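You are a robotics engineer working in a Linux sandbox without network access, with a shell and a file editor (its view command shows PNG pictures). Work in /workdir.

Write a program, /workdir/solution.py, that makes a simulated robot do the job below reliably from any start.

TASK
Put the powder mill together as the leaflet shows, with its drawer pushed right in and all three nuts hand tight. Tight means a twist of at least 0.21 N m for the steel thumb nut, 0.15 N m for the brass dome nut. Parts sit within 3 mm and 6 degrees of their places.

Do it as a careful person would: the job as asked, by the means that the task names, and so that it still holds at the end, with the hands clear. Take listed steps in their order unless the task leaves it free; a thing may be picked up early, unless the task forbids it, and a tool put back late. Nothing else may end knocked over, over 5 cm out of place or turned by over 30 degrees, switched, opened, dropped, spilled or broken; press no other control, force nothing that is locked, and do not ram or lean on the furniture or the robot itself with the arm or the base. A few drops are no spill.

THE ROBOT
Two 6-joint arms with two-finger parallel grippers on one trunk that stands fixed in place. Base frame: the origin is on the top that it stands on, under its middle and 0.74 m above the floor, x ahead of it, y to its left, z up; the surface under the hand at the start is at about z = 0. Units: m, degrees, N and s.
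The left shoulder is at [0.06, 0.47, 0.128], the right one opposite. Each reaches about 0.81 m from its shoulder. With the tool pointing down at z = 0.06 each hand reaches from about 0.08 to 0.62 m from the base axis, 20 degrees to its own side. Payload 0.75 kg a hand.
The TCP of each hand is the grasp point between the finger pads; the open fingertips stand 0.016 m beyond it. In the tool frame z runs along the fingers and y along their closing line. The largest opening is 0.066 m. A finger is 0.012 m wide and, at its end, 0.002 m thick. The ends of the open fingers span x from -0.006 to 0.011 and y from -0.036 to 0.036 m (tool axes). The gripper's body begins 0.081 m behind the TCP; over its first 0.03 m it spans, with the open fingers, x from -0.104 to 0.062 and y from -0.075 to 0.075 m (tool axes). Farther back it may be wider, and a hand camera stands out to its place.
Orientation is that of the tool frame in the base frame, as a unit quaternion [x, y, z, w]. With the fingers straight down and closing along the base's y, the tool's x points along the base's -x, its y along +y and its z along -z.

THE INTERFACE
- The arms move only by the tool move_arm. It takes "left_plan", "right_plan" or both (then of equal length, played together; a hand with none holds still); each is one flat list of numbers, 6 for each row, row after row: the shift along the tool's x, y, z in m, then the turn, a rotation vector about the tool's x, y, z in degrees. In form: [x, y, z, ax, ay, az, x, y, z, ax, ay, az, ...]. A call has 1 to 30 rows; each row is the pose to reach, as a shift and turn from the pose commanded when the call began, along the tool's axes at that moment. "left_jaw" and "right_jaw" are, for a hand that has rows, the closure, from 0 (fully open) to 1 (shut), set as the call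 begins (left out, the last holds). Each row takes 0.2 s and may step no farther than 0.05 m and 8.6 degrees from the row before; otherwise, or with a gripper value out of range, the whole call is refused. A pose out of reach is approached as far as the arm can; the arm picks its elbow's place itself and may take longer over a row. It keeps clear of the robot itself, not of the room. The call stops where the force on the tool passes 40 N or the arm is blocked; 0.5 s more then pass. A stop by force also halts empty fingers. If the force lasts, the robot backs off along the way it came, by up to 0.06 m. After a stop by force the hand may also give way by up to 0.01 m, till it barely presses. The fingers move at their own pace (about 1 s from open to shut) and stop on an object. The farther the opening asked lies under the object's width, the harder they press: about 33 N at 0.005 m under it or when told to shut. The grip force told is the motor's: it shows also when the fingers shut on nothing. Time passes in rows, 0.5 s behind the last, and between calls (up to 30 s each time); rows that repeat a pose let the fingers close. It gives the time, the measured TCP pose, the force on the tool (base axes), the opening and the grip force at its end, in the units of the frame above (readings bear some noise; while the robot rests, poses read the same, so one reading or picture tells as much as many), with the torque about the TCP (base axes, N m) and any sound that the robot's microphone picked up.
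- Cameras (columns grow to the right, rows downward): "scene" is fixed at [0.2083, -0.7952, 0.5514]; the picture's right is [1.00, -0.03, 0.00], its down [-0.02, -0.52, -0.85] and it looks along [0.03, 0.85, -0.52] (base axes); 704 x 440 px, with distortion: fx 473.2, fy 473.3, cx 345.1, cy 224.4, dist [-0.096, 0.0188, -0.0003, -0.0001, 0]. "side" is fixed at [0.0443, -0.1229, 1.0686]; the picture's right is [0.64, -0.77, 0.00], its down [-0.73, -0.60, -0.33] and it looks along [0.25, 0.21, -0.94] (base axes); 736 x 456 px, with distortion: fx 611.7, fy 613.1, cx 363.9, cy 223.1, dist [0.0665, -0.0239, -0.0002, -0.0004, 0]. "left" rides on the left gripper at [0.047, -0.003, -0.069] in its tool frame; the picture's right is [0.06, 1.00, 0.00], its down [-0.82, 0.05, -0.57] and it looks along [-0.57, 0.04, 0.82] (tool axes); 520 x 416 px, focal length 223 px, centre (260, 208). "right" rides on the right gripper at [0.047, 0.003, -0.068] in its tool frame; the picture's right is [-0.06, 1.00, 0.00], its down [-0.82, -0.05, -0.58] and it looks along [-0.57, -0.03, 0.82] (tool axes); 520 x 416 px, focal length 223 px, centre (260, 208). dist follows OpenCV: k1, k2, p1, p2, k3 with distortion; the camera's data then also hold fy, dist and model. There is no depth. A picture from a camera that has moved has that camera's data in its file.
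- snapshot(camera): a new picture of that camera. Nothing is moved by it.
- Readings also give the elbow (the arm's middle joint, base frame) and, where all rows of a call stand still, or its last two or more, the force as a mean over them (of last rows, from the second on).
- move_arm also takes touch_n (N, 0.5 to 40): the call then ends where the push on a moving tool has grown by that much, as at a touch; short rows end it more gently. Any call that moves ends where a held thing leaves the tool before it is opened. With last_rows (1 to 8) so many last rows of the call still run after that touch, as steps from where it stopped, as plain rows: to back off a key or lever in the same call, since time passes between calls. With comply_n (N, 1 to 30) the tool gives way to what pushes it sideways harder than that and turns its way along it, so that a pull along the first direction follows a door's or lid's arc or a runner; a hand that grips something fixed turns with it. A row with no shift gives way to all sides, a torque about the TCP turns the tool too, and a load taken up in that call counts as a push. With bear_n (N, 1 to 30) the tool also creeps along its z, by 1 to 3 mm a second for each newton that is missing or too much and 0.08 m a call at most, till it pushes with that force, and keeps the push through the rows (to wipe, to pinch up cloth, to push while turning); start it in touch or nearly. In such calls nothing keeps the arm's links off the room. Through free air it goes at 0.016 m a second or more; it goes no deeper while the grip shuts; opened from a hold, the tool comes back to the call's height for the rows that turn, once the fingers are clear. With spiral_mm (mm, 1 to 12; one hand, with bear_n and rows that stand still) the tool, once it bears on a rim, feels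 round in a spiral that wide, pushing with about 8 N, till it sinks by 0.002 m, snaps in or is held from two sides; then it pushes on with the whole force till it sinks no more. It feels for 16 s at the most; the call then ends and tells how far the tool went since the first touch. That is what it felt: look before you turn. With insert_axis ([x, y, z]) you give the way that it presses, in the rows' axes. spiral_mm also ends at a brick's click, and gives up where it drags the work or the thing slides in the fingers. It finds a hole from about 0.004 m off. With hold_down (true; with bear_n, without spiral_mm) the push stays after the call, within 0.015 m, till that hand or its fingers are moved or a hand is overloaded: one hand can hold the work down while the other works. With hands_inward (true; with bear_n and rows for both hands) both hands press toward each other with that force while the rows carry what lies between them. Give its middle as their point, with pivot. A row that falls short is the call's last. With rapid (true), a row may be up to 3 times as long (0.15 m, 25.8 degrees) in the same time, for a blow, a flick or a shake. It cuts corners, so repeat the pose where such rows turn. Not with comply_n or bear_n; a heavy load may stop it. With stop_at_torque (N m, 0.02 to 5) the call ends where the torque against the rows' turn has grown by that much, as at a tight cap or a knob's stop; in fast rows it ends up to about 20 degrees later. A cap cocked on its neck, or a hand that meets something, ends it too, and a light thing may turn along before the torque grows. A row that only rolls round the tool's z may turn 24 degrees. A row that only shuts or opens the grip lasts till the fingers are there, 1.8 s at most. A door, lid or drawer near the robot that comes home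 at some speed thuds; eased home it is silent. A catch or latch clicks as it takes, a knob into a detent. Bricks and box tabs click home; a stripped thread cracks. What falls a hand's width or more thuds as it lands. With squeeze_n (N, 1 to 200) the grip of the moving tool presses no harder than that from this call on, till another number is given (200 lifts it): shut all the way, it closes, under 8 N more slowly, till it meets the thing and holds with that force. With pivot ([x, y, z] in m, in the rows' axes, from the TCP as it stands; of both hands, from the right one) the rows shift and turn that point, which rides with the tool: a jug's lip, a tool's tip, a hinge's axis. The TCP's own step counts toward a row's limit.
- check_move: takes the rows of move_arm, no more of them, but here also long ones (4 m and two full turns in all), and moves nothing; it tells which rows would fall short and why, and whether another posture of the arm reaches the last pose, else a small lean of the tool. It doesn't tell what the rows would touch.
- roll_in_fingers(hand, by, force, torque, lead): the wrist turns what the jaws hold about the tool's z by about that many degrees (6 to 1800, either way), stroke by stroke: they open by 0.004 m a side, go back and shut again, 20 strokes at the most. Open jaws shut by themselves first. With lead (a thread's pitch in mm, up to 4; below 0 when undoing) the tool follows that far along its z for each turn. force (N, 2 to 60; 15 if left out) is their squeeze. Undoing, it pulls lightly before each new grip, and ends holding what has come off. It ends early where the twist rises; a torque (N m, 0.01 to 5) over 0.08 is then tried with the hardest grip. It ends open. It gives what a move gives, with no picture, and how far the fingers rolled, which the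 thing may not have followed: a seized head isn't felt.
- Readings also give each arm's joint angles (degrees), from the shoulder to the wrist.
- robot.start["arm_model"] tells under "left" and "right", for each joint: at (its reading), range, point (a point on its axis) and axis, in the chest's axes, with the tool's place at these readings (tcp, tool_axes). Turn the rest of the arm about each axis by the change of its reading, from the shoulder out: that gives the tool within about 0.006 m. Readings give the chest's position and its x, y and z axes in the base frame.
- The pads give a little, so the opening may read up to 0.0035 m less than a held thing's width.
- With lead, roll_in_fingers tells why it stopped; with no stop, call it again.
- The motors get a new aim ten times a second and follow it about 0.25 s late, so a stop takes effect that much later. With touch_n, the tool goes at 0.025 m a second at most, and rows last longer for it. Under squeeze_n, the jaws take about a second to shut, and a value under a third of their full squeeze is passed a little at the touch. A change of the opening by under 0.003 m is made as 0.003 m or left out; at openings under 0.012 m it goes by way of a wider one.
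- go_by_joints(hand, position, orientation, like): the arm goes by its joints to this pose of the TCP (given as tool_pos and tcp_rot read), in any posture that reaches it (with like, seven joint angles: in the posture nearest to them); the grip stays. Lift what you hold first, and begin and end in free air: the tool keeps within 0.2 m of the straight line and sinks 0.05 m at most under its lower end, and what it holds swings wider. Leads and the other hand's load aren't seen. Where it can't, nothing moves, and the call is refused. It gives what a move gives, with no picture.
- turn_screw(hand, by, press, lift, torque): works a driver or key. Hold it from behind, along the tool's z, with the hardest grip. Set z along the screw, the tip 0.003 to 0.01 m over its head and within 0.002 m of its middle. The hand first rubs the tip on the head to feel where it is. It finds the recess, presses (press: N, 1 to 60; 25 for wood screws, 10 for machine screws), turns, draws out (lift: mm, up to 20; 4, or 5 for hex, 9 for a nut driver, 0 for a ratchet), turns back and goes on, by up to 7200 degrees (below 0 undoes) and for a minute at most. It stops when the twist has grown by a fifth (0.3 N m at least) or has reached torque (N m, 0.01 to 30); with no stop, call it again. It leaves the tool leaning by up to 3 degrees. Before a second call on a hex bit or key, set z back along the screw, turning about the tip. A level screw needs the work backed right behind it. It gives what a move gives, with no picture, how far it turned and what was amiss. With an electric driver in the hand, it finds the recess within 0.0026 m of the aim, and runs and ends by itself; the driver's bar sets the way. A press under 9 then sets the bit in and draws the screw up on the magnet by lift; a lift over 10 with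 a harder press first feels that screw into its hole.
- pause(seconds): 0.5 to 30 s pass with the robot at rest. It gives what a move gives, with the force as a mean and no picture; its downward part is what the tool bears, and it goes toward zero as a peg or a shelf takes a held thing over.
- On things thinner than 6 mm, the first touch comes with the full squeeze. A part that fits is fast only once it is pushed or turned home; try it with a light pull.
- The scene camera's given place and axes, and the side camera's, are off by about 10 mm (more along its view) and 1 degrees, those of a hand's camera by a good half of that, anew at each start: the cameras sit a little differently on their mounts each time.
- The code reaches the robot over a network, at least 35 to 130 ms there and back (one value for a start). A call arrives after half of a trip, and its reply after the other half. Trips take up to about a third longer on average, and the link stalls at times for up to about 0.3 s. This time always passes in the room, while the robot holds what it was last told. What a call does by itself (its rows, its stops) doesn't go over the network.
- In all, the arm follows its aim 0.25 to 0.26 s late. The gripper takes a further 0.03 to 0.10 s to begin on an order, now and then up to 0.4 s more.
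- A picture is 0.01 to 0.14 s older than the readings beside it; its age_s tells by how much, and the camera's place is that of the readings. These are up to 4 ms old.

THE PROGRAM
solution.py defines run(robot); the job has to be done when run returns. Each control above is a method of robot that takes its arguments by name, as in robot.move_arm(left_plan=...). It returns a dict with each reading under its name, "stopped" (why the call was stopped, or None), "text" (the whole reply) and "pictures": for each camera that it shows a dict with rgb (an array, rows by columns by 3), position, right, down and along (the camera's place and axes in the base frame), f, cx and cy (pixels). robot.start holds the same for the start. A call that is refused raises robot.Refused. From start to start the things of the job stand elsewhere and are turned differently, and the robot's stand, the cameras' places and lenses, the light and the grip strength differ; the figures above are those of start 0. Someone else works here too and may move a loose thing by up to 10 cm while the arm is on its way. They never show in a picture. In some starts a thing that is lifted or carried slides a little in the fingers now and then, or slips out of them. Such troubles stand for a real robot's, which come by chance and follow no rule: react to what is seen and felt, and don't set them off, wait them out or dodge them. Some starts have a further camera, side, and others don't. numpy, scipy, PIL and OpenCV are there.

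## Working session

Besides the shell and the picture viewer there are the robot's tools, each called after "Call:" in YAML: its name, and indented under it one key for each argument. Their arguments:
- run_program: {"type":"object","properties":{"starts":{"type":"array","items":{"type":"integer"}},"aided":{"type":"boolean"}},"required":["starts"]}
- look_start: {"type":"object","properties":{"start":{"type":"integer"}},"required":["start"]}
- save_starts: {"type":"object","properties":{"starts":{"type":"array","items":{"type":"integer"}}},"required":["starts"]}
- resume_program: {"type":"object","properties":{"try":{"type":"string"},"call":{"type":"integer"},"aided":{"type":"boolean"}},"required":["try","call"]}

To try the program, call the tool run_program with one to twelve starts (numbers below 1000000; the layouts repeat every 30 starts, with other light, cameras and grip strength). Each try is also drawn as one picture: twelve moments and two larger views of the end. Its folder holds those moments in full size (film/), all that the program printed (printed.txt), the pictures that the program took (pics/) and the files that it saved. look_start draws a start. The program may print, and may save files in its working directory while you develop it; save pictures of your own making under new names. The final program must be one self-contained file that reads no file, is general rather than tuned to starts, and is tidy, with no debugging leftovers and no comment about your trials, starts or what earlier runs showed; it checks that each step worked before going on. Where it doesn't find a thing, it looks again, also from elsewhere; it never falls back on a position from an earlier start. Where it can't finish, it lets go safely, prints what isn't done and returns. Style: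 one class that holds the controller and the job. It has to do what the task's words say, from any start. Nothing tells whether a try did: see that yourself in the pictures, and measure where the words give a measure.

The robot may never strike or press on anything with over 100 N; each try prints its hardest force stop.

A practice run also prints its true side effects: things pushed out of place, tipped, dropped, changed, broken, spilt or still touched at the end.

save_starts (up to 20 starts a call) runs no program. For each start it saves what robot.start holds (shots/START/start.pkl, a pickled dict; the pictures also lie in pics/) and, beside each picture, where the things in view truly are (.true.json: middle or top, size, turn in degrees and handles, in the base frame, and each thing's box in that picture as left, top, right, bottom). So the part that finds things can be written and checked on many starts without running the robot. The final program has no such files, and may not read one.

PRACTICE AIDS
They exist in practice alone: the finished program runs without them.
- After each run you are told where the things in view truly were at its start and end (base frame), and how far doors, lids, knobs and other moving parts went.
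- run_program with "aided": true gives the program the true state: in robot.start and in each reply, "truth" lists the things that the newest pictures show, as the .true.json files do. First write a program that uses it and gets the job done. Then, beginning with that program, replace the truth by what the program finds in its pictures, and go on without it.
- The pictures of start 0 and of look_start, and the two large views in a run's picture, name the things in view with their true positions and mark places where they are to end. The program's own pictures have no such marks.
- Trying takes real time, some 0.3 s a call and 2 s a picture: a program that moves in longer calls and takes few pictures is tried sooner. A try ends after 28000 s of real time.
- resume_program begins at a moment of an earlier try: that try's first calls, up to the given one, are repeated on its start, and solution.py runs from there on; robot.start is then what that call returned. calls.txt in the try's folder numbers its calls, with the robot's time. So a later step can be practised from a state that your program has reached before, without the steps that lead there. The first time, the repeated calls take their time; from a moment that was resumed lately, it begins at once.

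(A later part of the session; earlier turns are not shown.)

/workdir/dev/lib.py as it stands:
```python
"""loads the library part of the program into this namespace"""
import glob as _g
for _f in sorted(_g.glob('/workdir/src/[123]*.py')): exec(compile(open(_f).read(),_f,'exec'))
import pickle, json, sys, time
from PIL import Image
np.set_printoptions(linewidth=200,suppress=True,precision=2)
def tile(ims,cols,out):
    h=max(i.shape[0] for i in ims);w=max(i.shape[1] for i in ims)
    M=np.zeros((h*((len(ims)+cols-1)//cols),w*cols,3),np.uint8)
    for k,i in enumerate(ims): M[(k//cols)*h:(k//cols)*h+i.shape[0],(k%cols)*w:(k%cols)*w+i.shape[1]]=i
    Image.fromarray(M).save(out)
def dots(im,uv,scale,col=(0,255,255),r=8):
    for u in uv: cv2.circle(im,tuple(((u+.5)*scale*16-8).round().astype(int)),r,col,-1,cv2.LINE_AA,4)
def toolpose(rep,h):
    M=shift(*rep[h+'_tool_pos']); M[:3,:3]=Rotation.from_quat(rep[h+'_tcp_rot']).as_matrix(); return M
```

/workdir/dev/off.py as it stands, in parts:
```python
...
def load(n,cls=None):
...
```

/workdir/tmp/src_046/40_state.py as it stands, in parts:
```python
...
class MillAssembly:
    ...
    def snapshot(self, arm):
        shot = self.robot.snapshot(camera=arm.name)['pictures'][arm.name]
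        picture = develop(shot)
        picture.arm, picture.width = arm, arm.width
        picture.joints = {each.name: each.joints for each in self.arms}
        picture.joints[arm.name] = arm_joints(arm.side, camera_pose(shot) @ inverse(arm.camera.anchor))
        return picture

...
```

```bash
cd /workdir/runs/046_start1017; cat ../../dev/pc.py; awk '{printf "%s:%s%s ", $1, substr($4,1,1), ($5?"["$5" "$6" "$7" "$8"]":"")}' calls.txt | tr ' ' '\n' | tail -290 | tr '\n' ' '; echo; ls pics | grep png | tail -75 | tr '\n' ' '; cat pics/$(ls pics | grep json | tail -1)
```

```text
"""pc.py run scale cols x0,y0,x1,y1 n... : the nearest saved pictures at or before these calls"""
import sys,os,cv2,numpy as np
from lib import tile
run=sys.argv[1]; sc=float(sys.argv[2]); x0,y0,x1,y1=map(int,sys.argv[4].split(',')); D=f'/workdir/runs/{run}/pics/'
F=sorted((int(f.split('_')[0]),f) for f in os.listdir(D) if f.endswith('.png')); ims=[]
for n in sys.argv[5:]:
    f=[f for k,f in F if k<=int(n)][-1]; im=cv2.resize(cv2.imread(D+f)[y0:y1,x0:x1,::-1],None,fx=sc,fy=sc,interpolation=cv2.INTER_CUBIC); cv2.putText(im,f,(5,20),0,.6,(255,255,0),2); ims.append(im)
tile(ims,int(sys.argv[3]),'/workdir/tmp/a.png')
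555:m 556:m 557:m 558:m 559:m 560:s 561:m 562:m 563:m 564:s 565:m 566:m 567:m 568:m 569:m 570:m 571:m 572:m 573:m 574:m 575:m 576:s 577:m 578:m 579:s 580:m 581:m 582:s 583:m 584:s 585:m 586:m 587:m 588:s 589:m 590:s 591:m 592:m 593:s 594:m 595:m 596:m 597:m 598:m 599:s 600:m 601:m 602:m 603:m 604:m 605:m 606:m 607:s 608:m 609:m 610:s 611:m 612:s 613:m 614:s 615:m 616:m 617:m 618:s 619:m 620:m 621:s 622:m 623:m 624:m 625:m 626:m 627:s 628:m 629:m 630:m 631:m 632:s 633:m 634:m 635:s 636:m 637:m 638:s 639:m 640:s 641:m 642:m 643:s 644:m 645:m 646:m 647:m 648:m 649:m 650:m 651:m 652:m 653:s 654:m 655:m 656:m 657:m 658:m 659:m 660:m 661:s 662:m 663:m 664:m 665:g 666:g 667:m 668:m 669:m 670:m 671:m 672:m 673:s 674:m 675:m 676:s 677:s 678:m 679:s 680:m 681:m 682:s 683:m 684:m 685:m 686:g 687:g 688:m 689:m 690:m 691:m 692:m 693:m 694:m 695:s 696:m 697:m 698:s 699:s 700:m 701:s 702:m 703:m 704:s 705:m 706:m 707:m 708:m 709:g 710:g 711:m 712:m 713:m 714:m 715:m 716:m 717:s 718:m 719:m 720:s 721:s 722:m 723:s 724:m 725:m 726:s 727:m 728:m 729:m 730:m 731:g 732:g 733:m 734:m 735:m 736:m 737:m 738:m 739:m 740:s 741:m 742:m 743:s 744:s 745:m 746:s 747:m 748:m 749:s 750:m 751:m 752:m 753:m 754:g 755:g 756:m 757:m 758:m 759:m 760:m 761:m 762:m 763:s 764:s 765:m 766:s 767:m 768:m 769:m 770:s 771:m 772:m 773:g 774:g 775:m 776:m 777:m 778:m 779:m 780:m 781:m 782:s 783:m 784:m 785:s 786:s 787:m 788:s 789:m 790:m 791:s 792:m 793:m 794:m 795:m 796:g 797:g 798:m 799:m 800:m 801:m 802:m 803:m 804:s 805:m 806:m 807:s 808:s 809:m 810:s 811:m 812:m 813:s 814:m 815:m 816:m 817:g 818:g 819:m 820:m 821:m 822:m 823:m 824:m 825:m 826:s 827:m 828:m 829:s 830:s 831:m 832:s 833:m 834:m 835:s 836:m 837:m 838:m 839:g 840:g 841:m 842:m 843:m 844:m 
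501_right.png 508_right.png 516_right.png 526_right.png 534_right.png 548_right.png 567_right.png 588_right.png 591_right.png 593_right.png 597_right.png 600_right.png 606_right.png 610_right.png 622_right.png 626_right.png 629_right.png 631_right.png 635_right.png 637_right.png 640_right.png 646_right.png 654_right.png 657_right.png 659_right.png 662_right.png 666_right.png 669_right.png 675_right.png 680_right.png 683_right.png 686_left.png 688_right.png 691_left.png 702_left.png 710_left.png 722_left.png 725_left.png 727_left.png 729_right.png 732_left.png 745_left.png 748_left.png 749_left.png 751_right.png 754_left.png 768_left.png 771_left.png 772_left.png 774_right.png 777_left.png 791_left.png 794_left.png 795_left.png 797_right.png 800_left.png 815_left.png 816_left.png 818_right.png 822_left.png 834_left.png 837_left.png 838_left.png 840_right.png 844_left.png 857_left.png 860_left.png 861_left.png 863_right.png 866_left.png 879_left.png 882_left.png 883_left.png 886_right.png 889_left.png {"position": [0.345, -0.026, 0.3137], "right": [-0.9633, -0.2532, -0.0884], "down": [-0.2653, 0.85, 0.455], "along": [-0.04, 0.4618, -0.8861], "f": 222.9, "cx": 260.0, "cy": 208.0, "age_s": 0.04}
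```

View /workdir/runs/046_start1017/film.png

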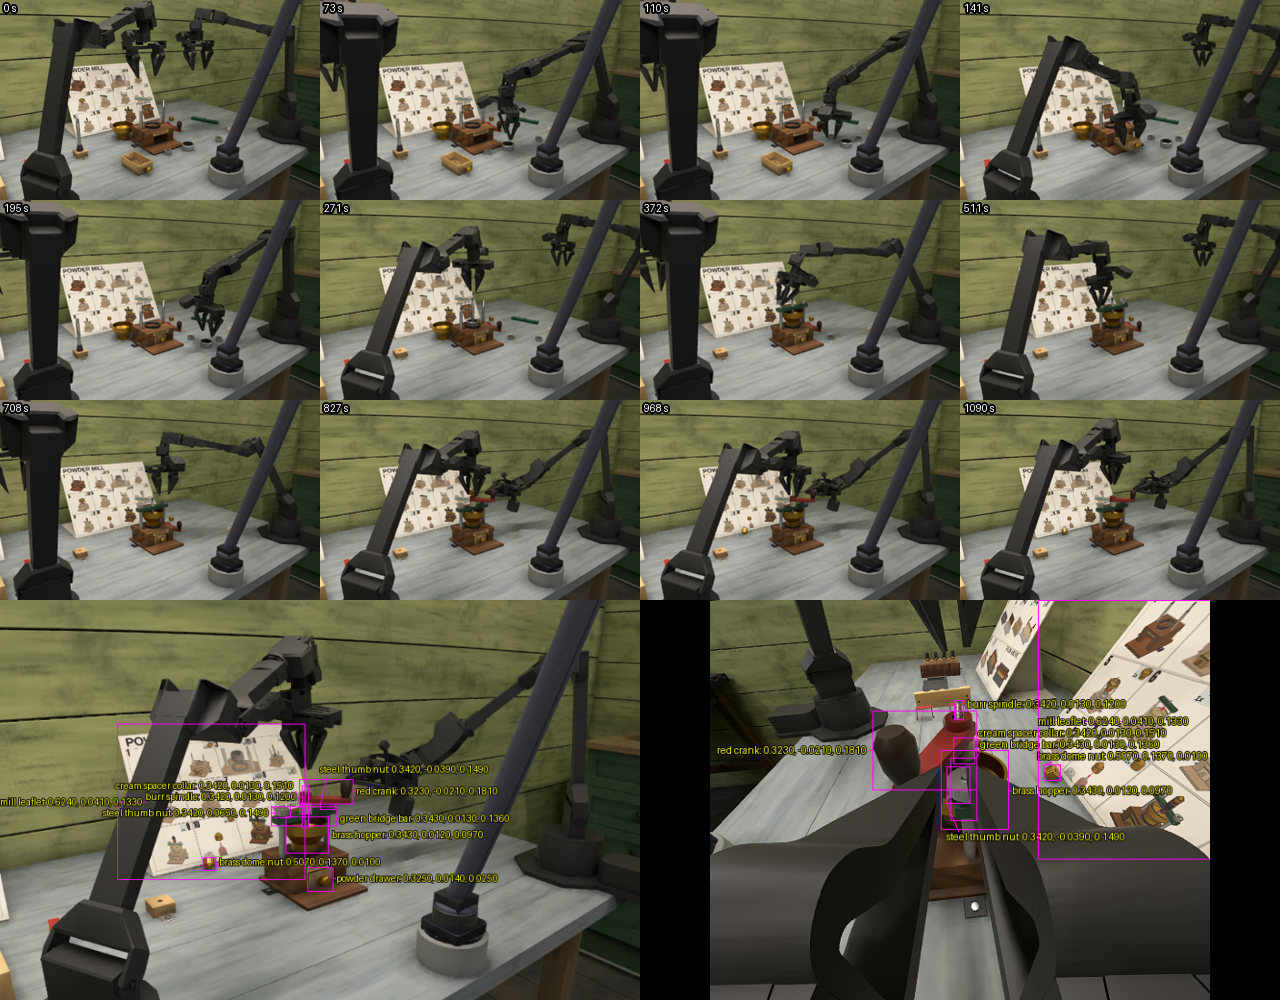

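```bash
cd /workdir/dev; python pc.py 046_start1017 1.25 4 135,70,385,290 659 662 666 669 675 680 683 686 688 691 702 710 722 725 727 729; sed -n '606,668p' ../runs/046_start1017/calls.txt | awk '{printf "%s:%s:%s ", $1,$2,substr($4,1,1)}'
```

```text
606:777.2:m 607:777.3:s 608:778.8:m 609:780.0:m 610:780.0:s 611:784.6:m 612:784.6:s 613:785.9:m 614:786.0:s 615:787.6:m 616:788.8:m 617:790.0:m 618:790.1:s 619:795.0:m 620:798.2:m 621:798.3:s 622:799.3:m 623:800.1:m 624:801.0:m 625:801.8:m 626:802.6:m 627:802.7:s 628:803.8:m 629:804.8:m 630:805.8:m 631:806.8:m 632:806.8:s 633:807.7:m 634:808.9:m 635:808.9:s 636:813.4:m 637:817.2:m 638:817.3:s 639:822.5:m 640:822.5:s 641:825.0:m 642:825.7:m 643:825.8:s 644:827.4:m 645:828.4:m 646:829.4:m 647:830.6:m 648:831.4:m 649:836.2:m 650:837.0:m 651:837.7:m 652:841.1:m 653:841.2:s 654:842.2:m 655:843.4:m 656:844.2:m 657:845.0:m 658:849.8:m 659:850.6:m 660:854.0:m 661:854.0:s 662:854.9:m 663:855.8:m 664:856.7:m 665:857.5:g 666:858.3:g 667:859.2:m 668:860.7:m 
```

View /workdir/tmp/a.png

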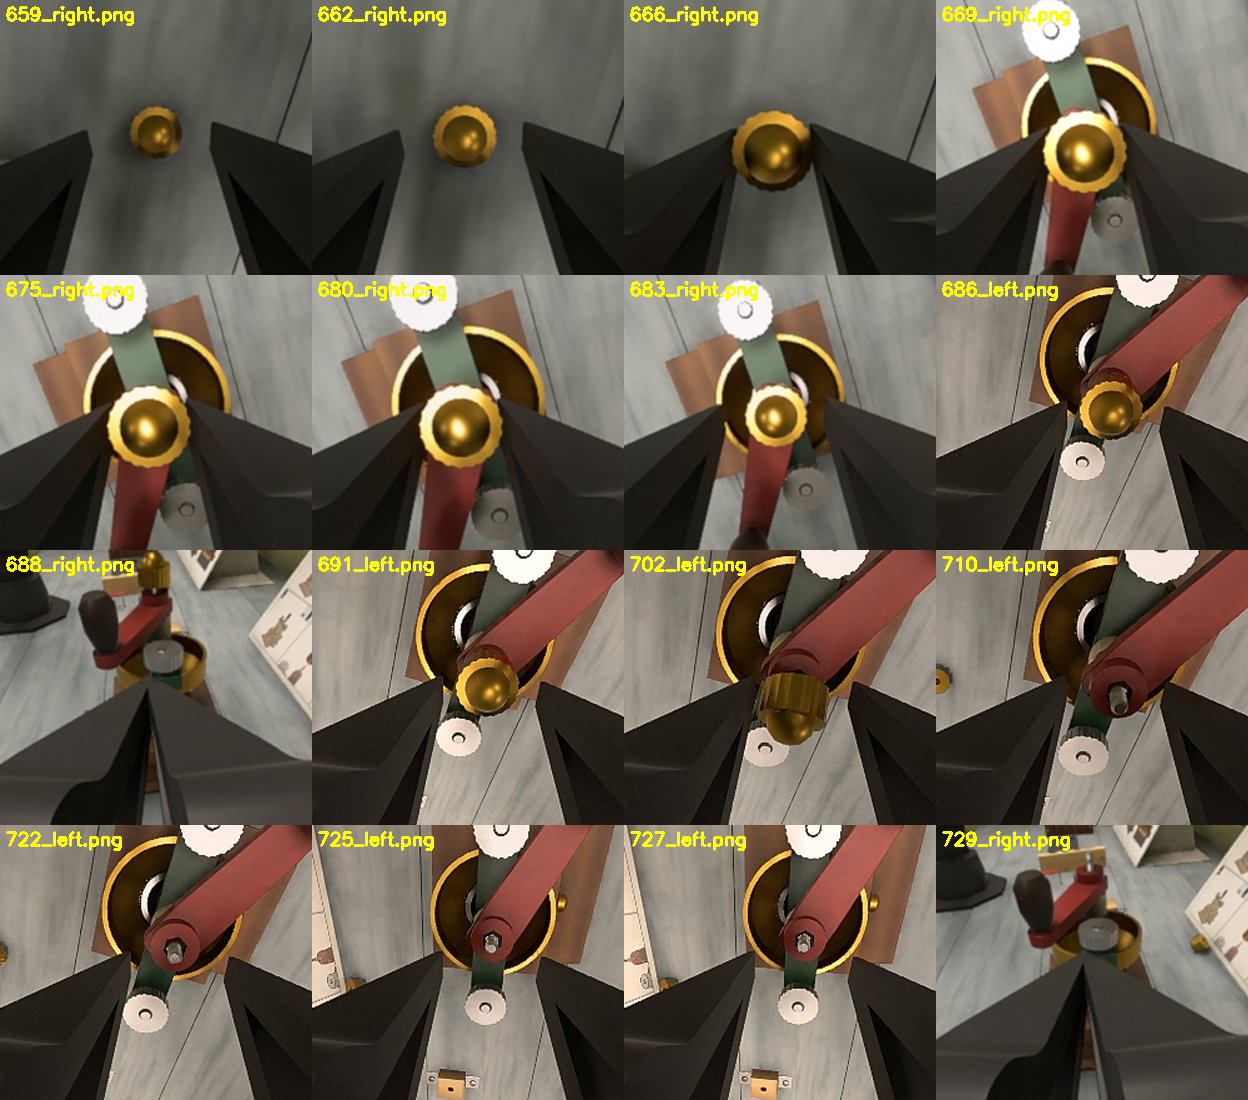

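```bash
cd /workdir/dev; python - <<'EOF'
import json,cv2,numpy as np,glob
from lib import tile
A=[];B=[];C=[]
for r in (1017,1012,1015,1020,1021):
    F=sorted(glob.glob(f'/workdir/runs/046_start{r}/pics/*.json'))
    k=[i for i,f in enumerate(F) if int(f.split('/')[-1][:3])>520 and json.load(open(f))['along'][2]>-.7][0]
    for L,f,box,sc in ((A,F[k],(230,50,310,140),3.2),(B,F[k+1],(215,150,305,250),2.85),(C,F[k+2],(215,150,305,250),2.85)):
        im=cv2.imread(f[:-4]+'png')[box[1]:box[3],box[0]:box[2],::-1]; im=cv2.resize(im,(256,288),interpolation=cv2.INTER_CUBIC); im=(255*(im/255)**.7).astype(np.uint8); cv2.putText(im,f'{r} '+f.split('/')[-1][:-5],(5,20),0,.6,(255,255,0),2); L.append(im)
tile(A+B+C,5,'/workdir/tmp/a.png')
for n in ('666_right','669_right','675_right','680_right','683_right','686_left','691_left','702_left','710_left'):
    c=json.load(open(f'/workdir/runs/046_start1017/pics/{n}.json')); print(n,c['position'],c['along'])
EOF
cd ../runs; for r in 042_start117 042_start112 043_start155 043_start157; do awk '/===== put in the dome/,/===== tighten the dome/' $r/log.txt | grep -E "press|load true|CONFIRM" | tail -5 | cut -c1-130; echo; done
```

```text
     load true [ -4.   0. 204.] y156 t1 est [ -1.3  -0.2 204.9] y-105 t0.4 w 0.0238
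     load true [ -2.   0. 193.] y156 t1 est [  0.1  -0.  194.1] y-105 t0.3 w 0.0238
  press left -0.1 F [-10.2, -18.9, -3.4] off [-0.1  0.6 -0.1 -0.2 -1.8 -0.1]
     load true [ -1.   0. 185.] y154 t0 est [  0.5  -0.  184.6] y-105 t1.7 w 0.0236
  CONFIRM dome nut true [ -2.   0. 185.] y154 t0 est [  0.   0. 185.] y-105 t0.0

     load true [ -0.6  -0.7 198. ] y-100 t2 est [  1.   -1.  199.1] y-135 t0.6 w 0.0242
     load true [ -0.6   0.3 194. ] y-100 t2 est [  0.3  -0.4 194.5] y-135 t0.4 w 0.0242
  press left -0.2 F [10.6, 20.3, 9.8] off [-0.1 -0.  -0.2 -0.1  0.6  0.2]
     load true [ -1.6   0.3 185. ] y-99 t0 est [ -0.5  -0.2 184.7] y-135 t2.1 w 0.0242
  CONFIRM dome nut true [ -1.6   0.3 185. ] y-99 t0 est [ -0.   0. 185.] y-135 t0.0

     load true [  0.2  -0.2 201. ] y-79 t2 est [ -0.6  -0.6 203.1] y45 t0.2 w 0.0239
     load true [  0.2  -0.2 193. ] y-79 t2 est [ -0.5  -0.3 195.1] y45 t0.3 w 0.0239
  press left 1.0 F [-3.7, -2.9, 6.0] off [-0.3  0.1  1.   0.1 -0.2 -0. ]
     load true [  1.2  -0.3 185. ] y-81 t0 est [ -0.6  -0.3 185.9] y45 t1.8 w 0.0239
  CONFIRM dome nut true [  1.4   1.7 184. ] y-81 t1 est [  0.  -0. 185.] y45 t0.0

     load true [ -3.9  -0.7 201. ] y-85 t3 est [ -3.7  -1.8 202.2] y-135 t0.3 w 0.0238
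     load true [  0.1  -0.5 193. ] y-85 t3 est [  0.1  -0.5 194.3] y-135 t0.2 w 0.0238
  press left -0.2 F [-9.2, -19.0, -2.6] off [-0.2  0.  -0.2  0.4 -1.3  0.3]
     load true [  0.    0.5 185. ] y-86 t0 est [  0.7   0.6 185.4] y-135 t1.1 w 0.0238
  CONFIRM dome nut true [  0.9   2.6 184. ] y-86 t1 est [  0.   0. 185.] y-135 t0.0
Traceback (most recent call last):
  File "<stdin>", line 6, in <module>
IndexError: list index out of range
```

View /workdir/tmp/a.png

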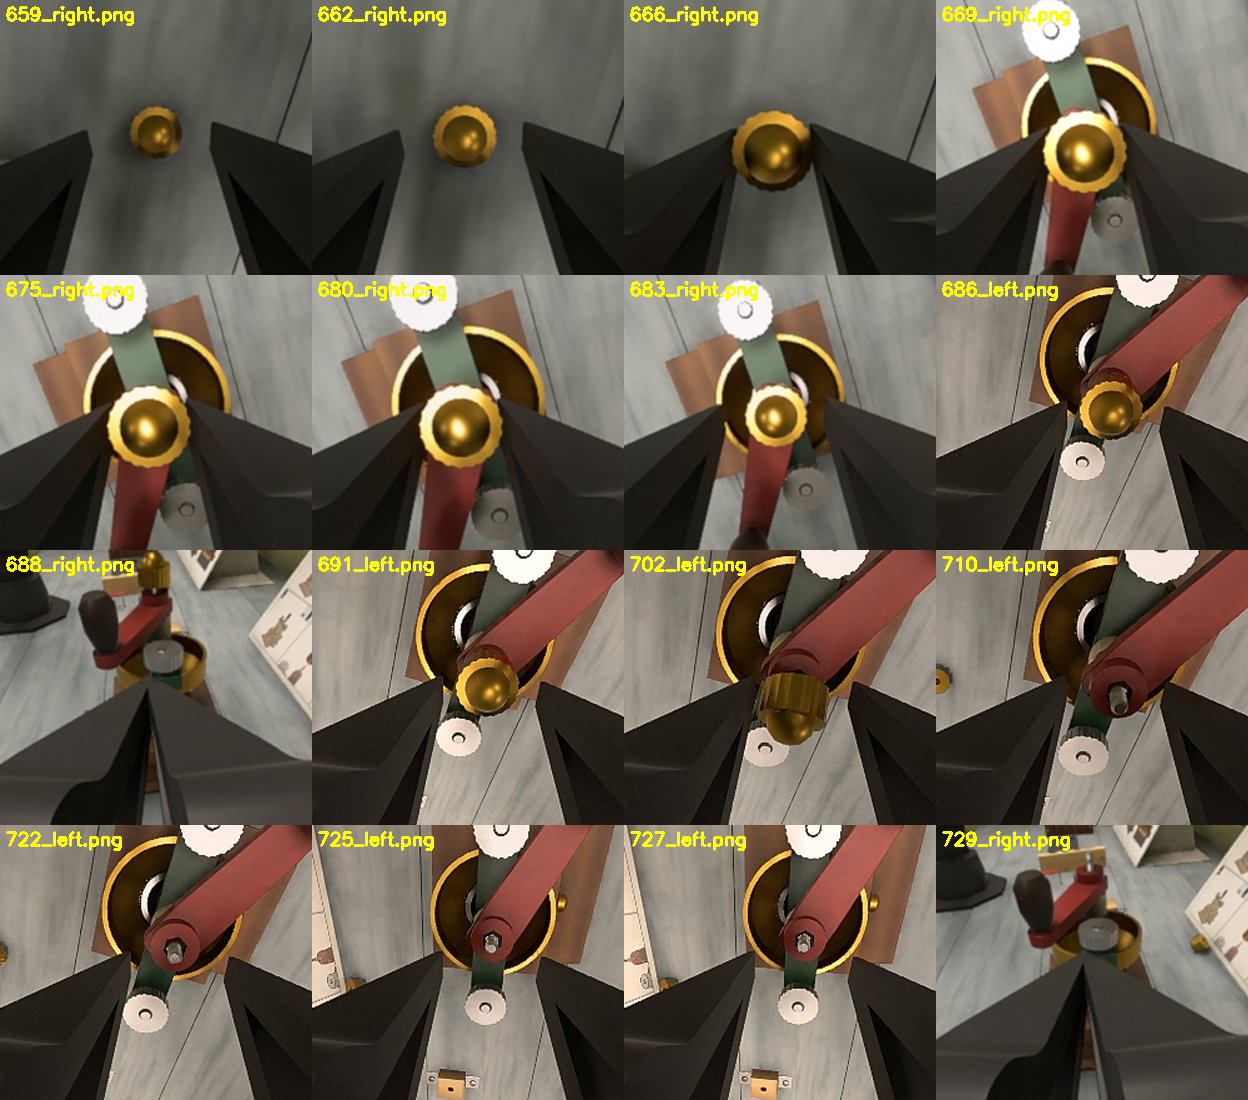

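```bash
cd /workdir/dev; for r in ../runs/046_*; do echo -n "$(ls $r/pics | grep -c png) "; done; echo; python - <<'EOF'
import json,cv2,numpy as np,glob
from lib import tile
A=[];B=[];C=[]
for r in (1017,1013,1015,1020,1021,1018,1023,1016):
    F=sorted(glob.glob(f'/workdir/runs/046_start{r}/pics/*.json'))
    K=[i for i,f in enumerate(F) if int(f.split('/')[-1][:3])>480 and json.load(open(f))['along'][2]>-.7]
    if not K or len(A)>4: continue
    k=K[0]
    for L,f,box,sc in ((A,F[k],(210,30,310,143),3.2),(B,F[k+1],(215,130,305,230),2.85),(C,F[k+2],(215,130,305,230),2.85)):
        im=cv2.imread(f[:-4]+'png')[box[1]:box[3],box[0]:box[2],::-1]; im=cv2.resize(im,(256,288),interpolation=cv2.INTER_CUBIC); im=(255*(im/255)**.7).astype(np.uint8); cv2.putText(im,f'{r} '+f.split('/')[-1][:-5],(5,20),0,.6,(255,255,0),2); L.append(im)
tile(A+B+C,len(A),'/workdir/tmp/a.png')
for n in ('666_right','669_right','675_right','680_right','683_right','686_left','691_left','702_left','710_left'):
    c=json.load(open(f'/workdir/runs/046_start1017/pics/{n}.json')); print(n,c['position'],c['along'])
EOF
```

```text
147 149 157 149 162 182 175 149 186 145 186 155 
666_right [0.4806, -0.2069, 0.1297] [0.016, 0.242, -0.9702]
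669_right [0.3419, 0.0266, 0.3063] [-0.0416, -0.204, -0.9781]
675_right [0.3401, 0.0286, 0.2913] [-0.0465, -0.2034, -0.9779]
680_right [0.3412, 0.0302, 0.2835] [-0.052, -0.2141, -0.9755]
683_right [0.3414, 0.03, 0.3148] [-0.0511, -0.2209, -0.9739]
686_left [0.3466, -0.0292, 0.2988] [-0.06, 0.488, -0.8708]
691_left [0.3469, -0.0294, 0.2988] [-0.0599, 0.4876, -0.871]
702_left [0.3475, -0.0304, 0.2819] [-0.0828, 0.508, -0.8575]
710_left [0.3507, -0.0332, 0.2727] [-0.0784, 0.5289, -0.8452]
```

View /workdir/tmp/a.png

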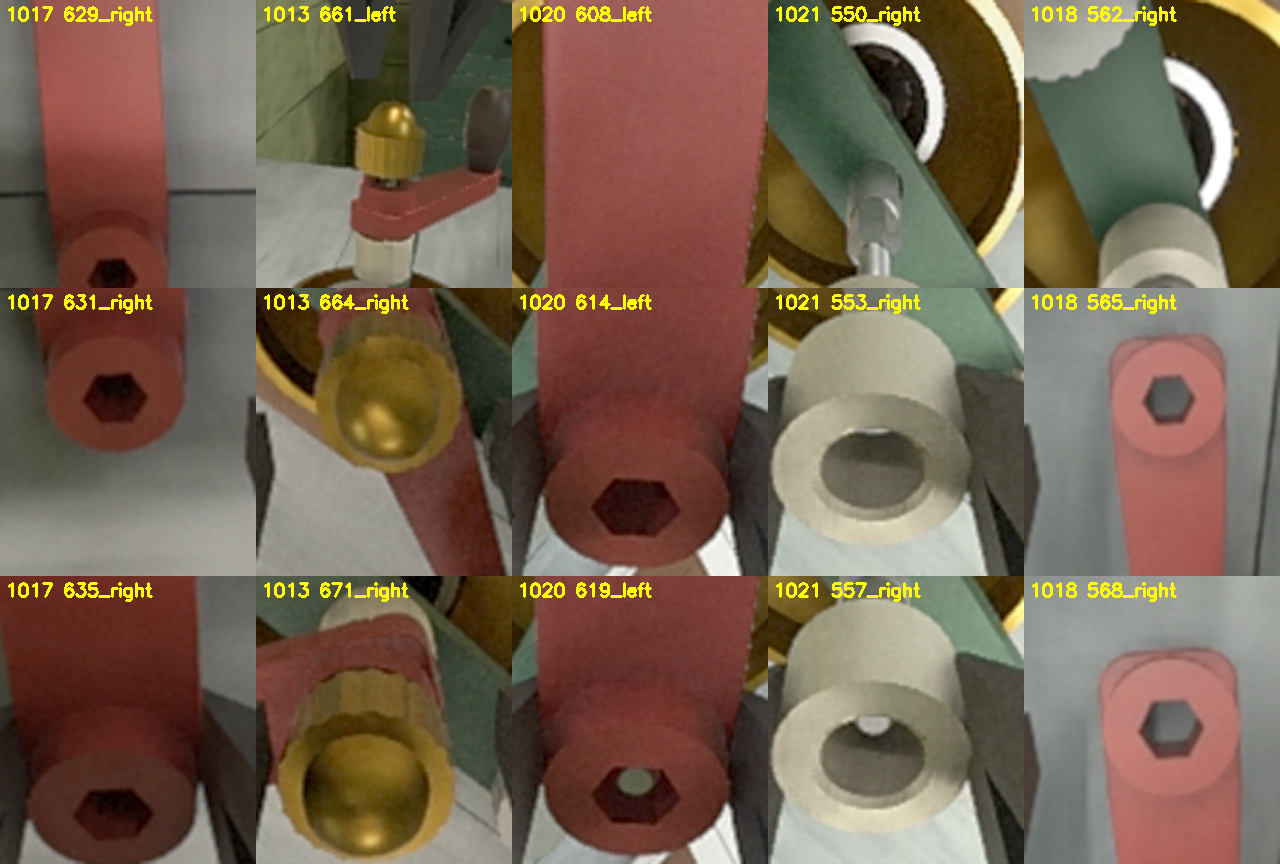

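```bash
cd /workdir/dev; python - <<'EOF'
import json,cv2,numpy as np,glob
from lib import tile
A=[];B=[];C=[]
for r in (1017,1020,1021,1018,1023,1016):
    F=sorted(glob.glob(f'/workdir/runs/046_start{r}/pics/*.json'))
    K=[i for i,f in enumerate(F[:-2]) if int(f.split('/')[-1][:3])>480 and ('left' in f)!=('left' in F[i-1]) and ('left' in f)!=('left' in F[i+1])]
    if not K or len(A)>3: continue
    k=K[0] if r==1017 else K[-1]
    for L,f,box in ((A,F[k],(220,50,300,130)),(B,F[k+1],(200,115,330,245)),(C,F[k+2],(200,130,330,260))):
        im=cv2.imread(f[:-4]+'png')[box[1]:box[3],box[0]:box[2],::-1]; im=cv2.resize(im,(300,300),interpolation=cv2.INTER_CUBIC); im=(255*(im/255)**.7).astype(np.uint8); cv2.putText(im,f'{r} '+f.split('/')[-1][:-5],(5,20),0,.6,(255,255,0),2); L.append(im)
    print(r,[(f.split('/')[-1][:3],json.load(open(f))['position'][2]) for f in F[k+1:k+9]])
tile(A+B+C,len(A),'/workdir/tmp/a.png')
EOF
cd ../runs; for r in 042_start117 043_start157; do awk '/===== tighten the dome/,/===== turn the/' $r/log.txt | head -22 | cut -c1-130; echo; done
```

```text
1017 [('688', 0.2473), ('691', 0.2988), ('702', 0.2819), ('710', 0.2727), ('722', 0.2947), ('725', 0.3168), ('727', 0.3174), ('729', 0.248)]
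1020 [('802', 0.2983), ('812', 0.2699), ('820', 0.2722), ('827', 0.2684), ('833', 0.2706), ('840', 0.2716), ('849', 0.2665), ('858', 0.2656)]
1021 [('644', 0.3005), ('652', 0.2715), ('660', 0.2691), ('667', 0.2631), ('680', 0.2735), ('687', 0.261), ('712', 0.2657), ('738', 0.2616)]
1018 [('709', 0.2936), ('718', 0.2697), ('726', 0.2715), ('734', 0.2677), ('741', 0.265), ('749', 0.261), ('756', 0.2639), ('764', 0.2649)]
===== tighten the dome nut # 626
  #629 fit crank True a=[0.7] d=[-0.4 -0.1  0.  -0.6  1.4 -0.3]
  CRANK -120.4 true [ -2.1  -1.5 158. ] y-121 t2 est [  0.1   0.4 160. ] y-120 t1.6
    settle 1 err [ 0.3 -1.1 -1. ] rot 0.5 elbow 121
    settle 2 err [0.5 0.3 1.4] rot 0.1 elbow 36
   regrip w 0.0238 true [ -2.   0. 185.] y154 t0 est [ -0.   0. 185.] y-105 t0.0
    twist 0.06 wound 159 w 0.0236 tcp [  0.2   1.8 200. ]
    settle 1 err [ 0.9 -0.1 -0.3] rot 0.3 elbow 36
   regrip w 0.0239 true [ -1.   0. 184.] y-172 t0 est [ -0.   0. 184.] y-0 t0.0
    twist 0.06 wound 159 w 0.0236 tcp [ -0.1   1.2 196.8]
    settle 4 err [ 0.2 -1.1 -0.8] rot 0.9 elbow 38
   regrip w 0.0239 true [ -2.   1. 183.] y-139 t1 est [  0.  -0. 183.] y0 t0.0
    twist 0.12 wound 160 w 0.0234 tcp [  1.1   1.  194.2]
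    settle 1 err [-0.2 -0.7 -0.5] rot 0.3 elbow 37
    settle 1 err [-0.8 -0.3 -0.5] rot 0.4 elbow 37
   regrip w 0.0239 true [ -2.   0. 183.] y-105 t0 est [  0.    0.  182.1] y0 t0.0
    twist 0.01 wound 159 w 0.0239 tcp [ -1.6   1.1 193.9]
    settle 1 err [0.2 0.2 0.4] rot 0.4 elbow 36
    settle 1 err [ 0.1 -0.3  1.1] rot 0.9 elbow 37
   regrip w 0.0236 true [ -2.   0. 182.] y-65 t0 est [  0.   -0.  181.1] y0 t0.0
  #672 move_arm {'stopped': 'stopped in row 20 (left hand): the torque grew by the amount asked; the commanded pose is now the mea
    twist 0.02 wound 144 w 0.0236 tcp [  0.8   3.4 197.7]

===== tighten the dome nut # 840
  #844 fit crank False a=[0.4] d=[-0.  0. -0.  0. -0. -0.]
  #846 fit crank True a=[0.61] d=[ 0.9  0.   0.5 -0.1  1.6 -1.3]
  CRANK 61.7 true [  1.4   3.5 157. ] y62 t3 est [  0.3   0.7 160.3] y62 t1.6
    settle 2 err [-0.1 -0.4 -1.5] rot 1.8 elbow 120
    settle 1 err [-0.6 -1.   1. ] rot 0.9 elbow 33
    settle 2 err [-0.5 -0.6 -0.9] rot 0.3 elbow 43
   regrip w 0.0234 true [  0.    0.5 185. ] y-86 t0 est [  0.   0. 185.] y-135 t0.0
    twist 0.08 wound 159 w 0.0234 tcp [  0.6   0.4 198.1]
    settle 1 err [ 0.4 -0.2 -1.2] rot 0.6 elbow 42
   regrip w 0.0241 true [  0.1  -0.5 184. ] y-46 t0 est [ -0.  -0. 184.] y0 t0.0
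    twist -0.01 wound 159 w 0.0238 tcp [  0.7   0.7 196.9]
    settle 4 err [ 0.   1.1 -0.3] rot 1.2 elbow 42
   regrip w 0.0238 true [  0.    0.5 183. ] y-5 t0 est [ -0.  -0. 183.] y0 t0.0
    twist 0.01 wound 160 w 0.0234 tcp [ -0.    1.9 198.4]
    settle 1 err [ 0.6 -0.1  1.4] rot 1.0 elbow 42
   regrip w 0.0238 true [ -0.9  -0.5 182. ] y39 t0 est [  0.    0.  182.1] y0 t0.0
    twist 0.08 wound 159 w 0.0238 tcp [  1.4   2.  197.7]
    settle 1 err [-0.4 -0.2  0.3] rot 1.5 elbow 42
   regrip w 0.0238 true [  0.1  -0.5 181. ] y83 t0 est [  0.    0.  181.1] y0 t0.0
    twist 0.02 wound 159 w 0.0238 tcp [  1.1   1.6 195.7]
    settle 2 err [0.5 0.4 0.6] rot 1.5 elbow 42
```

View /workdir/tmp/a.png

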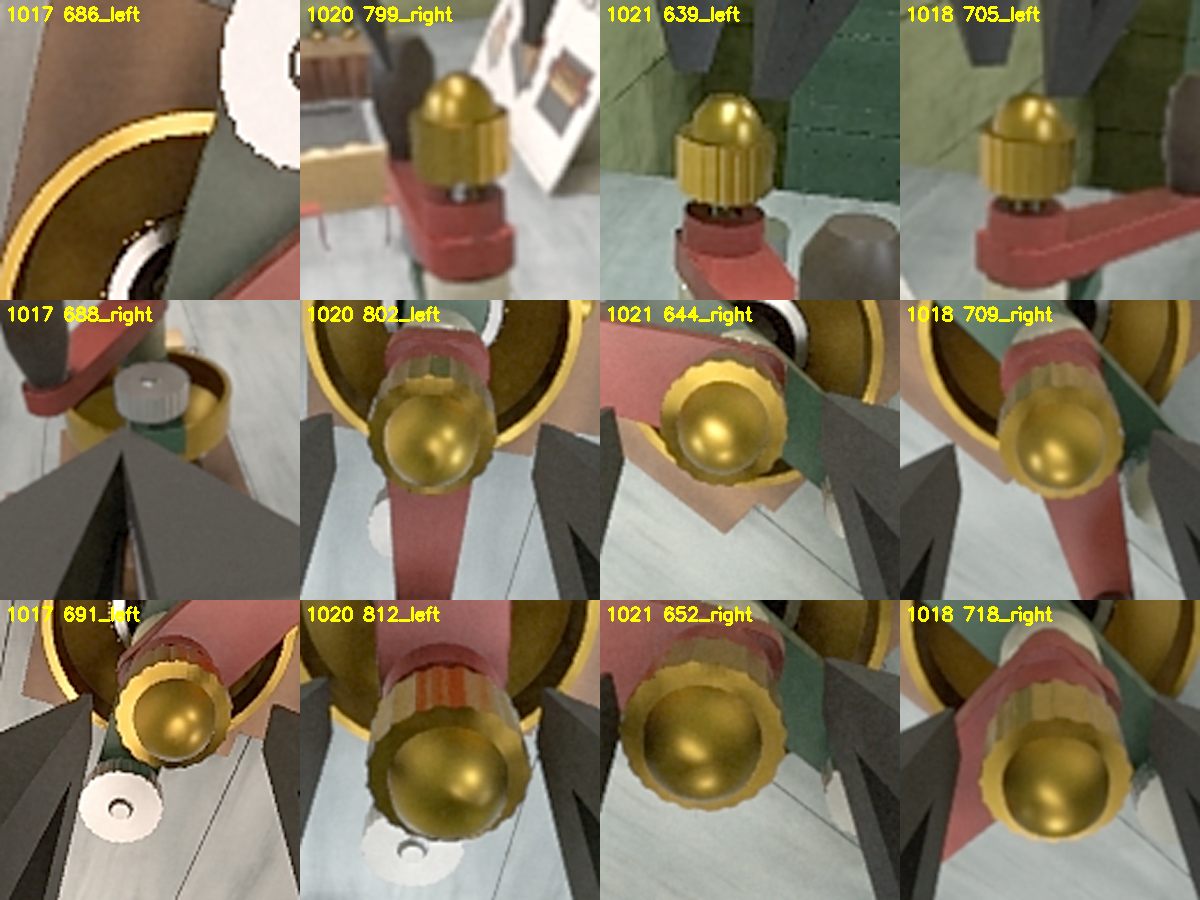

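```bash
cd /workdir; cat > solution.py <<'EOF'
def run(robot):
    r=robot.start
    print({k:v for k,v in r.items() if k.startswith('left') or k in('stopped','t')})
    for cam in ('left','right'):
        s=robot.snapshot(camera=cam)
        print([(t['name'],t['centre'],t['foot_top_z'],t['yaw'],t['tilt']) for t in s.get('truth') or [] if t['name'] in('brass dome nut','burr spindle')])
    r=robot.pause(seconds=.5); print({k:v for k,v in r.items() if k.startswith('left') and 'elbow' not in k})
EOF
```

```text
(no output)
```

Call:
resume_program:
  try: "046_start1017"
  call: 643
  aided: true

```text
start 1017: the program ran to its end; ended at 827 s after 3 calls; force stops 0; side effects: none; picture: runs/047_start1017/film.png
truly, at the start (base frame, m): powder drawer middle [0.197, 0.171, 0.017], turned -84.0 degrees; ring burr middle [0.208, -0.048, 0.011], turned 20.0 degrees; burr spindle middle [0.384, 0.288, 0.078], turned -90.0 degrees; brass hopper middle [0.438, 0.089, 0.027], turned -127.0 degrees; green bridge bar middle [0.378, -0.321, 0.006], turned 21.0 degrees; cream spacer collar middle [0.217, -0.308, 0.009], turned -132.0 degrees; red crank middle [0.394, -0.137, 0.022], turned -178.0 degrees; steel thumb nut middle [0.223, 0.033, 0.007], turned 101.0 degrees; steel thumb nut middle [0.188, -0.196, 0.007], turned -46.0 degrees; brass dome nut middle [0.483, -0.201, 0.011], turned 8.0 degrees; mill leaflet middle [0.624, 0.041, 0.133], turned -89.0 degrees
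truly, at the end (base frame, m): powder drawer middle [0.325, 0.014, 0.025], turned -91.0 degrees; ring burr middle [0.343, 0.012, 0.073], turned 5.0 degrees; burr spindle middle [0.342, 0.013, 0.12], turned -120.0 degrees; brass hopper middle [0.343, 0.012, 0.097], turned -164.0 degrees; green bridge bar middle [0.343, 0.013, 0.136], turned -90.0 degrees; cream spacer collar middle [0.342, 0.013, 0.151], turned 77.0 degrees; red crank middle [0.323, -0.02, 0.181], turned -120.0 degrees; steel thumb nut middle [0.342, -0.039, 0.149], turned 58.0 degrees; steel thumb nut middle [0.342, 0.065, 0.149], turned 152.0 degrees; brass dome nut middle [0.342, 0.013, 0.195], turned 156.0 degrees; mill leaflet middle [0.624, 0.041, 0.133], turned -89.0 degrees
{'stopped': None, 't': 825.8, 'left_tool_pos': [0.3423, 0.0115, 0.226], 'left_tcp_rot': [0.772, -0.632, 0.065, -0.001], 'left_force': [-12.8, 22.9, -11.8], 'left_moment': [-0.4, -0.17, -0.09], 'left_gripper_width': 0.0334, 'left_gripper_force': 0.0, 'left_joint angles': [59.4, 37.3, 0.0, 34.5, -2.7, 101.1, 160.0], 'left_elbow': [0.1769, 0.2729, 0.3311]}
[('burr spindle', [0.342, 0.013, 0.12], [0.05, 0.191], -120.0, 0), ('brass dome nut', [0.342, 0.013, 0.195], [0.185, 0.206], 156.0, 0)]
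[('burr spindle', [0.342, 0.013, 0.12], [0.05, 0.191], -120.0, 0), ('brass dome nut', [0.342, 0.013, 0.195], [0.185, 0.206], 156.0, 0)]
{'left_tool_pos': [0.3423, 0.0115, 0.226], 'left_tcp_rot': [0.772, -0.632, 0.065, -0.001], 'left_force': [-13.5, 23.6, -11.7], 'left_mean force': [-12.79, 22.94, -11.78], 'left_moment': [-0.39, -0.14, -0.09], 'left_gripper_width': 0.0334, 'left_gripper_force': 0.0, 'left_joint angles': [59.4, 37.3, 0.0, 34.5, -2.7, 101.1, 160.0]}
```

```bash
cd /workdir; cat > solution.py <<'EOF'
def run(robot):
    r=robot.start
    def show(r):
        s=robot.snapshot(camera='left'); robot.snapshot(camera='right')
        print(r['left_tool_pos'],r['left_joint angles'],r['left_force'],r['left_gripper_width'],[(t['centre'],t['foot_top_z'],t['yaw'],t['tilt']) for t in s.get('truth') or [] if t['name']=='brass dome nut'])
    show(r)
    for k in range(5):
        show(robot.move_arm(left_plan=[v for a in (16,32,48,64) for v in (0,0,0,0,0,a)]))
EOF
```

```text
(no output)
```

Call:
resume_program:
  try: "046_start1017"
  call: 648
  aided: true

```text
start 1017: the program ran to its end; ended at 840 s after 17 calls; force stops 0; side effects: mill crank nut is still touched; picture: runs/048_start1017/film.png
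truly, at the start (base frame, m): powder drawer middle [0.197, 0.171, 0.017], turned -84.0 degrees; ring burr middle [0.208, -0.048, 0.011], turned 20.0 degrees; burr spindle middle [0.384, 0.288, 0.078], turned -90.0 degrees; brass hopper middle [0.438, 0.089, 0.027], turned -127.0 degrees; green bridge bar middle [0.378, -0.321, 0.006], turned 21.0 degrees; cream spacer collar middle [0.217, -0.308, 0.009], turned -132.0 degrees; red crank middle [0.394, -0.137, 0.022], turned -178.0 degrees; steel thumb nut middle [0.223, 0.033, 0.007], turned 101.0 degrees; steel thumb nut middle [0.188, -0.196, 0.007], turned -46.0 degrees; brass dome nut middle [0.483, -0.201, 0.011], turned 8.0 degrees; mill leaflet middle [0.624, 0.041, 0.133], turned -89.0 degrees
truly, at the end (base frame, m): powder drawer middle [0.325, 0.014, 0.025], turned -91.0 degrees; ring burr middle [0.343, 0.012, 0.073], turned 5.0 degrees; burr spindle middle [0.342, 0.013, 0.12], turned -120.0 degrees; brass hopper middle [0.343, 0.012, 0.097], turned -164.0 degrees; green bridge bar middle [0.343, 0.013, 0.136], turned -90.0 degrees; cream spacer collar middle [0.343, 0.013, 0.151], turned 76.0 degrees; red crank middle [0.323, -0.02, 0.182], turned -120.0 degrees; steel thumb nut middle [0.342, -0.039, 0.149], turned 58.0 degrees; steel thumb nut middle [0.342, 0.065, 0.149], turned 152.0 degrees; brass dome nut middle [0.342, 0.01, 0.202], turned -166.0 degrees; mill leaflet middle [0.624, 0.041, 0.133], turned -89.0 degrees
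[0.3455, 0.0083, 0.2068] [58.9, 41.9, 0.0, 29.8, -1.8, 104.4, 160.0] [-13.7, 23.6, -11.1] 0.0237 [([0.344, 0.009, 0.201], [0.191, 0.212], 156.0, 1)]
[0.3421, 0.006, 0.2065] [59.2, 41.5, 0.0, 30.5, -1.5, 103.9, 96.5] [8.0, -17.7, 16.5] 0.0237 [([0.34, 0.007, 0.201], [0.19, 0.213], 91.0, 4)]
[0.3413, 0.0066, 0.2068] [59.2, 41.1, 0.0, 31.2, -1.3, 103.7, 33.0] [-7.5, 8.4, 2.5] 0.0237 [([0.339, 0.009, 0.202], [0.189, 0.214], 28.0, 7)]
[0.3415, 0.0069, 0.207] [59.2, 41.1, 0.0, 31.1, -1.5, 103.7, -31.3] [-1.8, -0.3, 6.5] 0.0237 [([0.34, 0.009, 0.202], [0.189, 0.215], -37.0, 6)]
[0.3444, 0.0086, 0.2066] [59.0, 41.4, 0.0, 30.6, -1.8, 104.1, -95.5] [-14.6, 23.7, -10.8] 0.0237 [([0.343, 0.011, 0.202], [0.19, 0.214], -101.0, 5)]
[0.3432, 0.0082, 0.2065] [59.1, 40.8, 0.0, 31.9, -1.7, 103.1, -159.6] [-10.0, 15.4, -7.8] 0.0237 [([0.342, 0.01, 0.202], [0.19, 0.213], -166.0, 2)]
```

```bash
cd /workdir; cat > solution.py <<'EOF'
def run(robot):
    r=robot.start
    s=robot.snapshot(camera='left'); robot.snapshot(camera='right')
    print(r['left_tool_pos'],r['left_joint angles'],r['left_force'],r['left_gripper_width'],[(t['centre'],t['foot_top_z'],t['yaw'],t['tilt']) for t in s.get('truth') or [] if t['name']=='brass dome nut'])
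EOF
```

```text
(no output)
```

Call:
resume_program:
  try: "046_start1017"
  call: 644
  aided: true

```text
start 1017: the program ran to its end; ended at 828 s after 2 calls; force stops 0; side effects: none; picture: runs/049_start1017/film.png
truly, at the start (base frame, m): powder drawer middle [0.197, 0.171, 0.017], turned -84.0 degrees; ring burr middle [0.208, -0.048, 0.011], turned 20.0 degrees; burr spindle middle [0.384, 0.288, 0.078], turned -90.0 degrees; brass hopper middle [0.438, 0.089, 0.027], turned -127.0 degrees; green bridge bar middle [0.378, -0.321, 0.006], turned 21.0 degrees; cream spacer collar middle [0.217, -0.308, 0.009], turned -132.0 degrees; red crank middle [0.394, -0.137, 0.022], turned -178.0 degrees; steel thumb nut middle [0.223, 0.033, 0.007], turned 101.0 degrees; steel thumb nut middle [0.188, -0.196, 0.007], turned -46.0 degrees; brass dome nut middle [0.483, -0.201, 0.011], turned 8.0 degrees; mill leaflet middle [0.624, 0.041, 0.133], turned -89.0 degrees
truly, at the end (base frame, m): powder drawer middle [0.325, 0.014, 0.025], turned -91.0 degrees; ring burr middle [0.343, 0.012, 0.073], turned 5.0 degrees; burr spindle middle [0.342, 0.013, 0.12], turned -120.0 degrees; brass hopper middle [0.343, 0.012, 0.097], turned -164.0 degrees; green bridge bar middle [0.343, 0.013, 0.136], turned -90.0 degrees; cream spacer collar middle [0.342, 0.013, 0.151], turned 77.0 degrees; red crank middle [0.323, -0.02, 0.181], turned -120.0 degrees; steel thumb nut middle [0.342, -0.039, 0.149], turned 58.0 degrees; steel thumb nut middle [0.342, 0.065, 0.149], turned 152.0 degrees; brass dome nut middle [0.342, 0.013, 0.195], turned 156.0 degrees; mill leaflet middle [0.624, 0.041, 0.133], turned -89.0 degrees
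[0.3442, 0.0144, 0.1975] [58.9, 39.6, 0.0, 35.8, -2.5, 101.9, 160.0] [-5.4, 10.0, -2.2] 0.0334 [([0.342, 0.013, 0.195], [0.185, 0.206], 156.0, 0)]
```

Call:
resume_program:
  try: "046_start1017"
  call: 646
  aided: true

```text
start 1017: the program ran to its end; ended at 830 s after 2 calls; force stops 0; side effects: none; picture: runs/050_start1017/film.png
truly, at the start (base frame, m): powder drawer middle [0.197, 0.171, 0.017], turned -84.0 degrees; ring burr middle [0.208, -0.048, 0.011], turned 20.0 degrees; burr spindle middle [0.384, 0.288, 0.078], turned -90.0 degrees; brass hopper middle [0.438, 0.089, 0.027], turned -127.0 degrees; green bridge bar middle [0.378, -0.321, 0.006], turned 21.0 degrees; cream spacer collar middle [0.217, -0.308, 0.009], turned -132.0 degrees; red crank middle [0.394, -0.137, 0.022], turned -178.0 degrees; steel thumb nut middle [0.223, 0.033, 0.007], turned 101.0 degrees; steel thumb nut middle [0.188, -0.196, 0.007], turned -46.0 degrees; brass dome nut middle [0.483, -0.201, 0.011], turned 8.0 degrees; mill leaflet middle [0.624, 0.041, 0.133], turned -89.0 degrees
truly, at the end (base frame, m): powder drawer middle [0.325, 0.014, 0.025], turned -91.0 degrees; ring burr middle [0.343, 0.012, 0.073], turned 5.0 degrees; burr spindle middle [0.342, 0.013, 0.12], turned -120.0 degrees; brass hopper middle [0.343, 0.012, 0.097], turned -164.0 degrees; green bridge bar middle [0.343, 0.013, 0.136], turned -90.0 degrees; cream spacer collar middle [0.342, 0.013, 0.151], turned 77.0 degrees; red crank middle [0.323, -0.02, 0.181], turned -120.0 degrees; steel thumb nut middle [0.342, -0.039, 0.149], turned 58.0 degrees; steel thumb nut middle [0.342, 0.065, 0.149], turned 152.0 degrees; brass dome nut middle [0.342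, 0.013, 0.195], turned 156.0 degrees; mill leaflet middle [0.624, 0.041, 0.133], turned -89.0 degrees
[0.3433, 0.0113, 0.2004] [58.9, 41.1, 0.0, 32.6, -1.8, 103.7, 160.0] [-14.3, 24.2, -11.4] 0.0334 [([0.342, 0.013, 0.195], [0.185, 0.206], 156.0, 0)]
```

Call:
resume_program:
  try: "046_start1017"
  call: 647
  aided: true

```text
start 1017: the program ran to its end; ended at 831 s after 2 calls; force stops 0; side effects: mill crank nut is still touched; picture: runs/051_start1017/film.png
truly, at the start (base frame, m): powder drawer middle [0.197, 0.171, 0.017], turned -84.0 degrees; ring burr middle [0.208, -0.048, 0.011], turned 20.0 degrees; burr spindle middle [0.384, 0.288, 0.078], turned -90.0 degrees; brass hopper middle [0.438, 0.089, 0.027], turned -127.0 degrees; green bridge bar middle [0.378, -0.321, 0.006], turned 21.0 degrees; cream spacer collar middle [0.217, -0.308, 0.009], turned -132.0 degrees; red crank middle [0.394, -0.137, 0.022], turned -178.0 degrees; steel thumb nut middle [0.223, 0.033, 0.007], turned 101.0 degrees; steel thumb nut middle [0.188, -0.196, 0.007], turned -46.0 degrees; brass dome nut middle [0.483, -0.201, 0.011], turned 8.0 degrees; mill leaflet middle [0.624, 0.041, 0.133], turned -89.0 degrees
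truly, at the end (base frame, m): powder drawer middle [0.325, 0.014, 0.025], turned -91.0 degrees; ring burr middle [0.343, 0.012, 0.073], turned 5.0 degrees; burr spindle middle [0.342, 0.013, 0.12], turned -120.0 degrees; brass hopper middle [0.343, 0.012, 0.097], turned -164.0 degrees; green bridge bar middle [0.343, 0.013, 0.136], turned -90.0 degrees; cream spacer collar middle [0.342, 0.013, 0.151], turned 77.0 degrees; red crank middle [0.323, -0.021, 0.181], turned -120.0 degrees; steel thumb nut middle [0.342, -0.039, 0.149], turned 58.0 degrees; steel thumb nut middle [0.342, 0.065, 0.149], turned 152.0 degrees; brass dome nut middle [0.343, 0.012, 0.201], turned 156.0 degrees; mill leaflet middle [0.624, 0.041, 0.133], turned -89.0 degrees
[0.3443, 0.0103, 0.2062] [58.9, 41.1, 0.0, 31.3, -1.8, 104.0, 160.0] [-9.1, 16.1, -10.3] 0.0237 [([0.343, 0.012, 0.201], [0.19, 0.212], 156.0, 0)]
```

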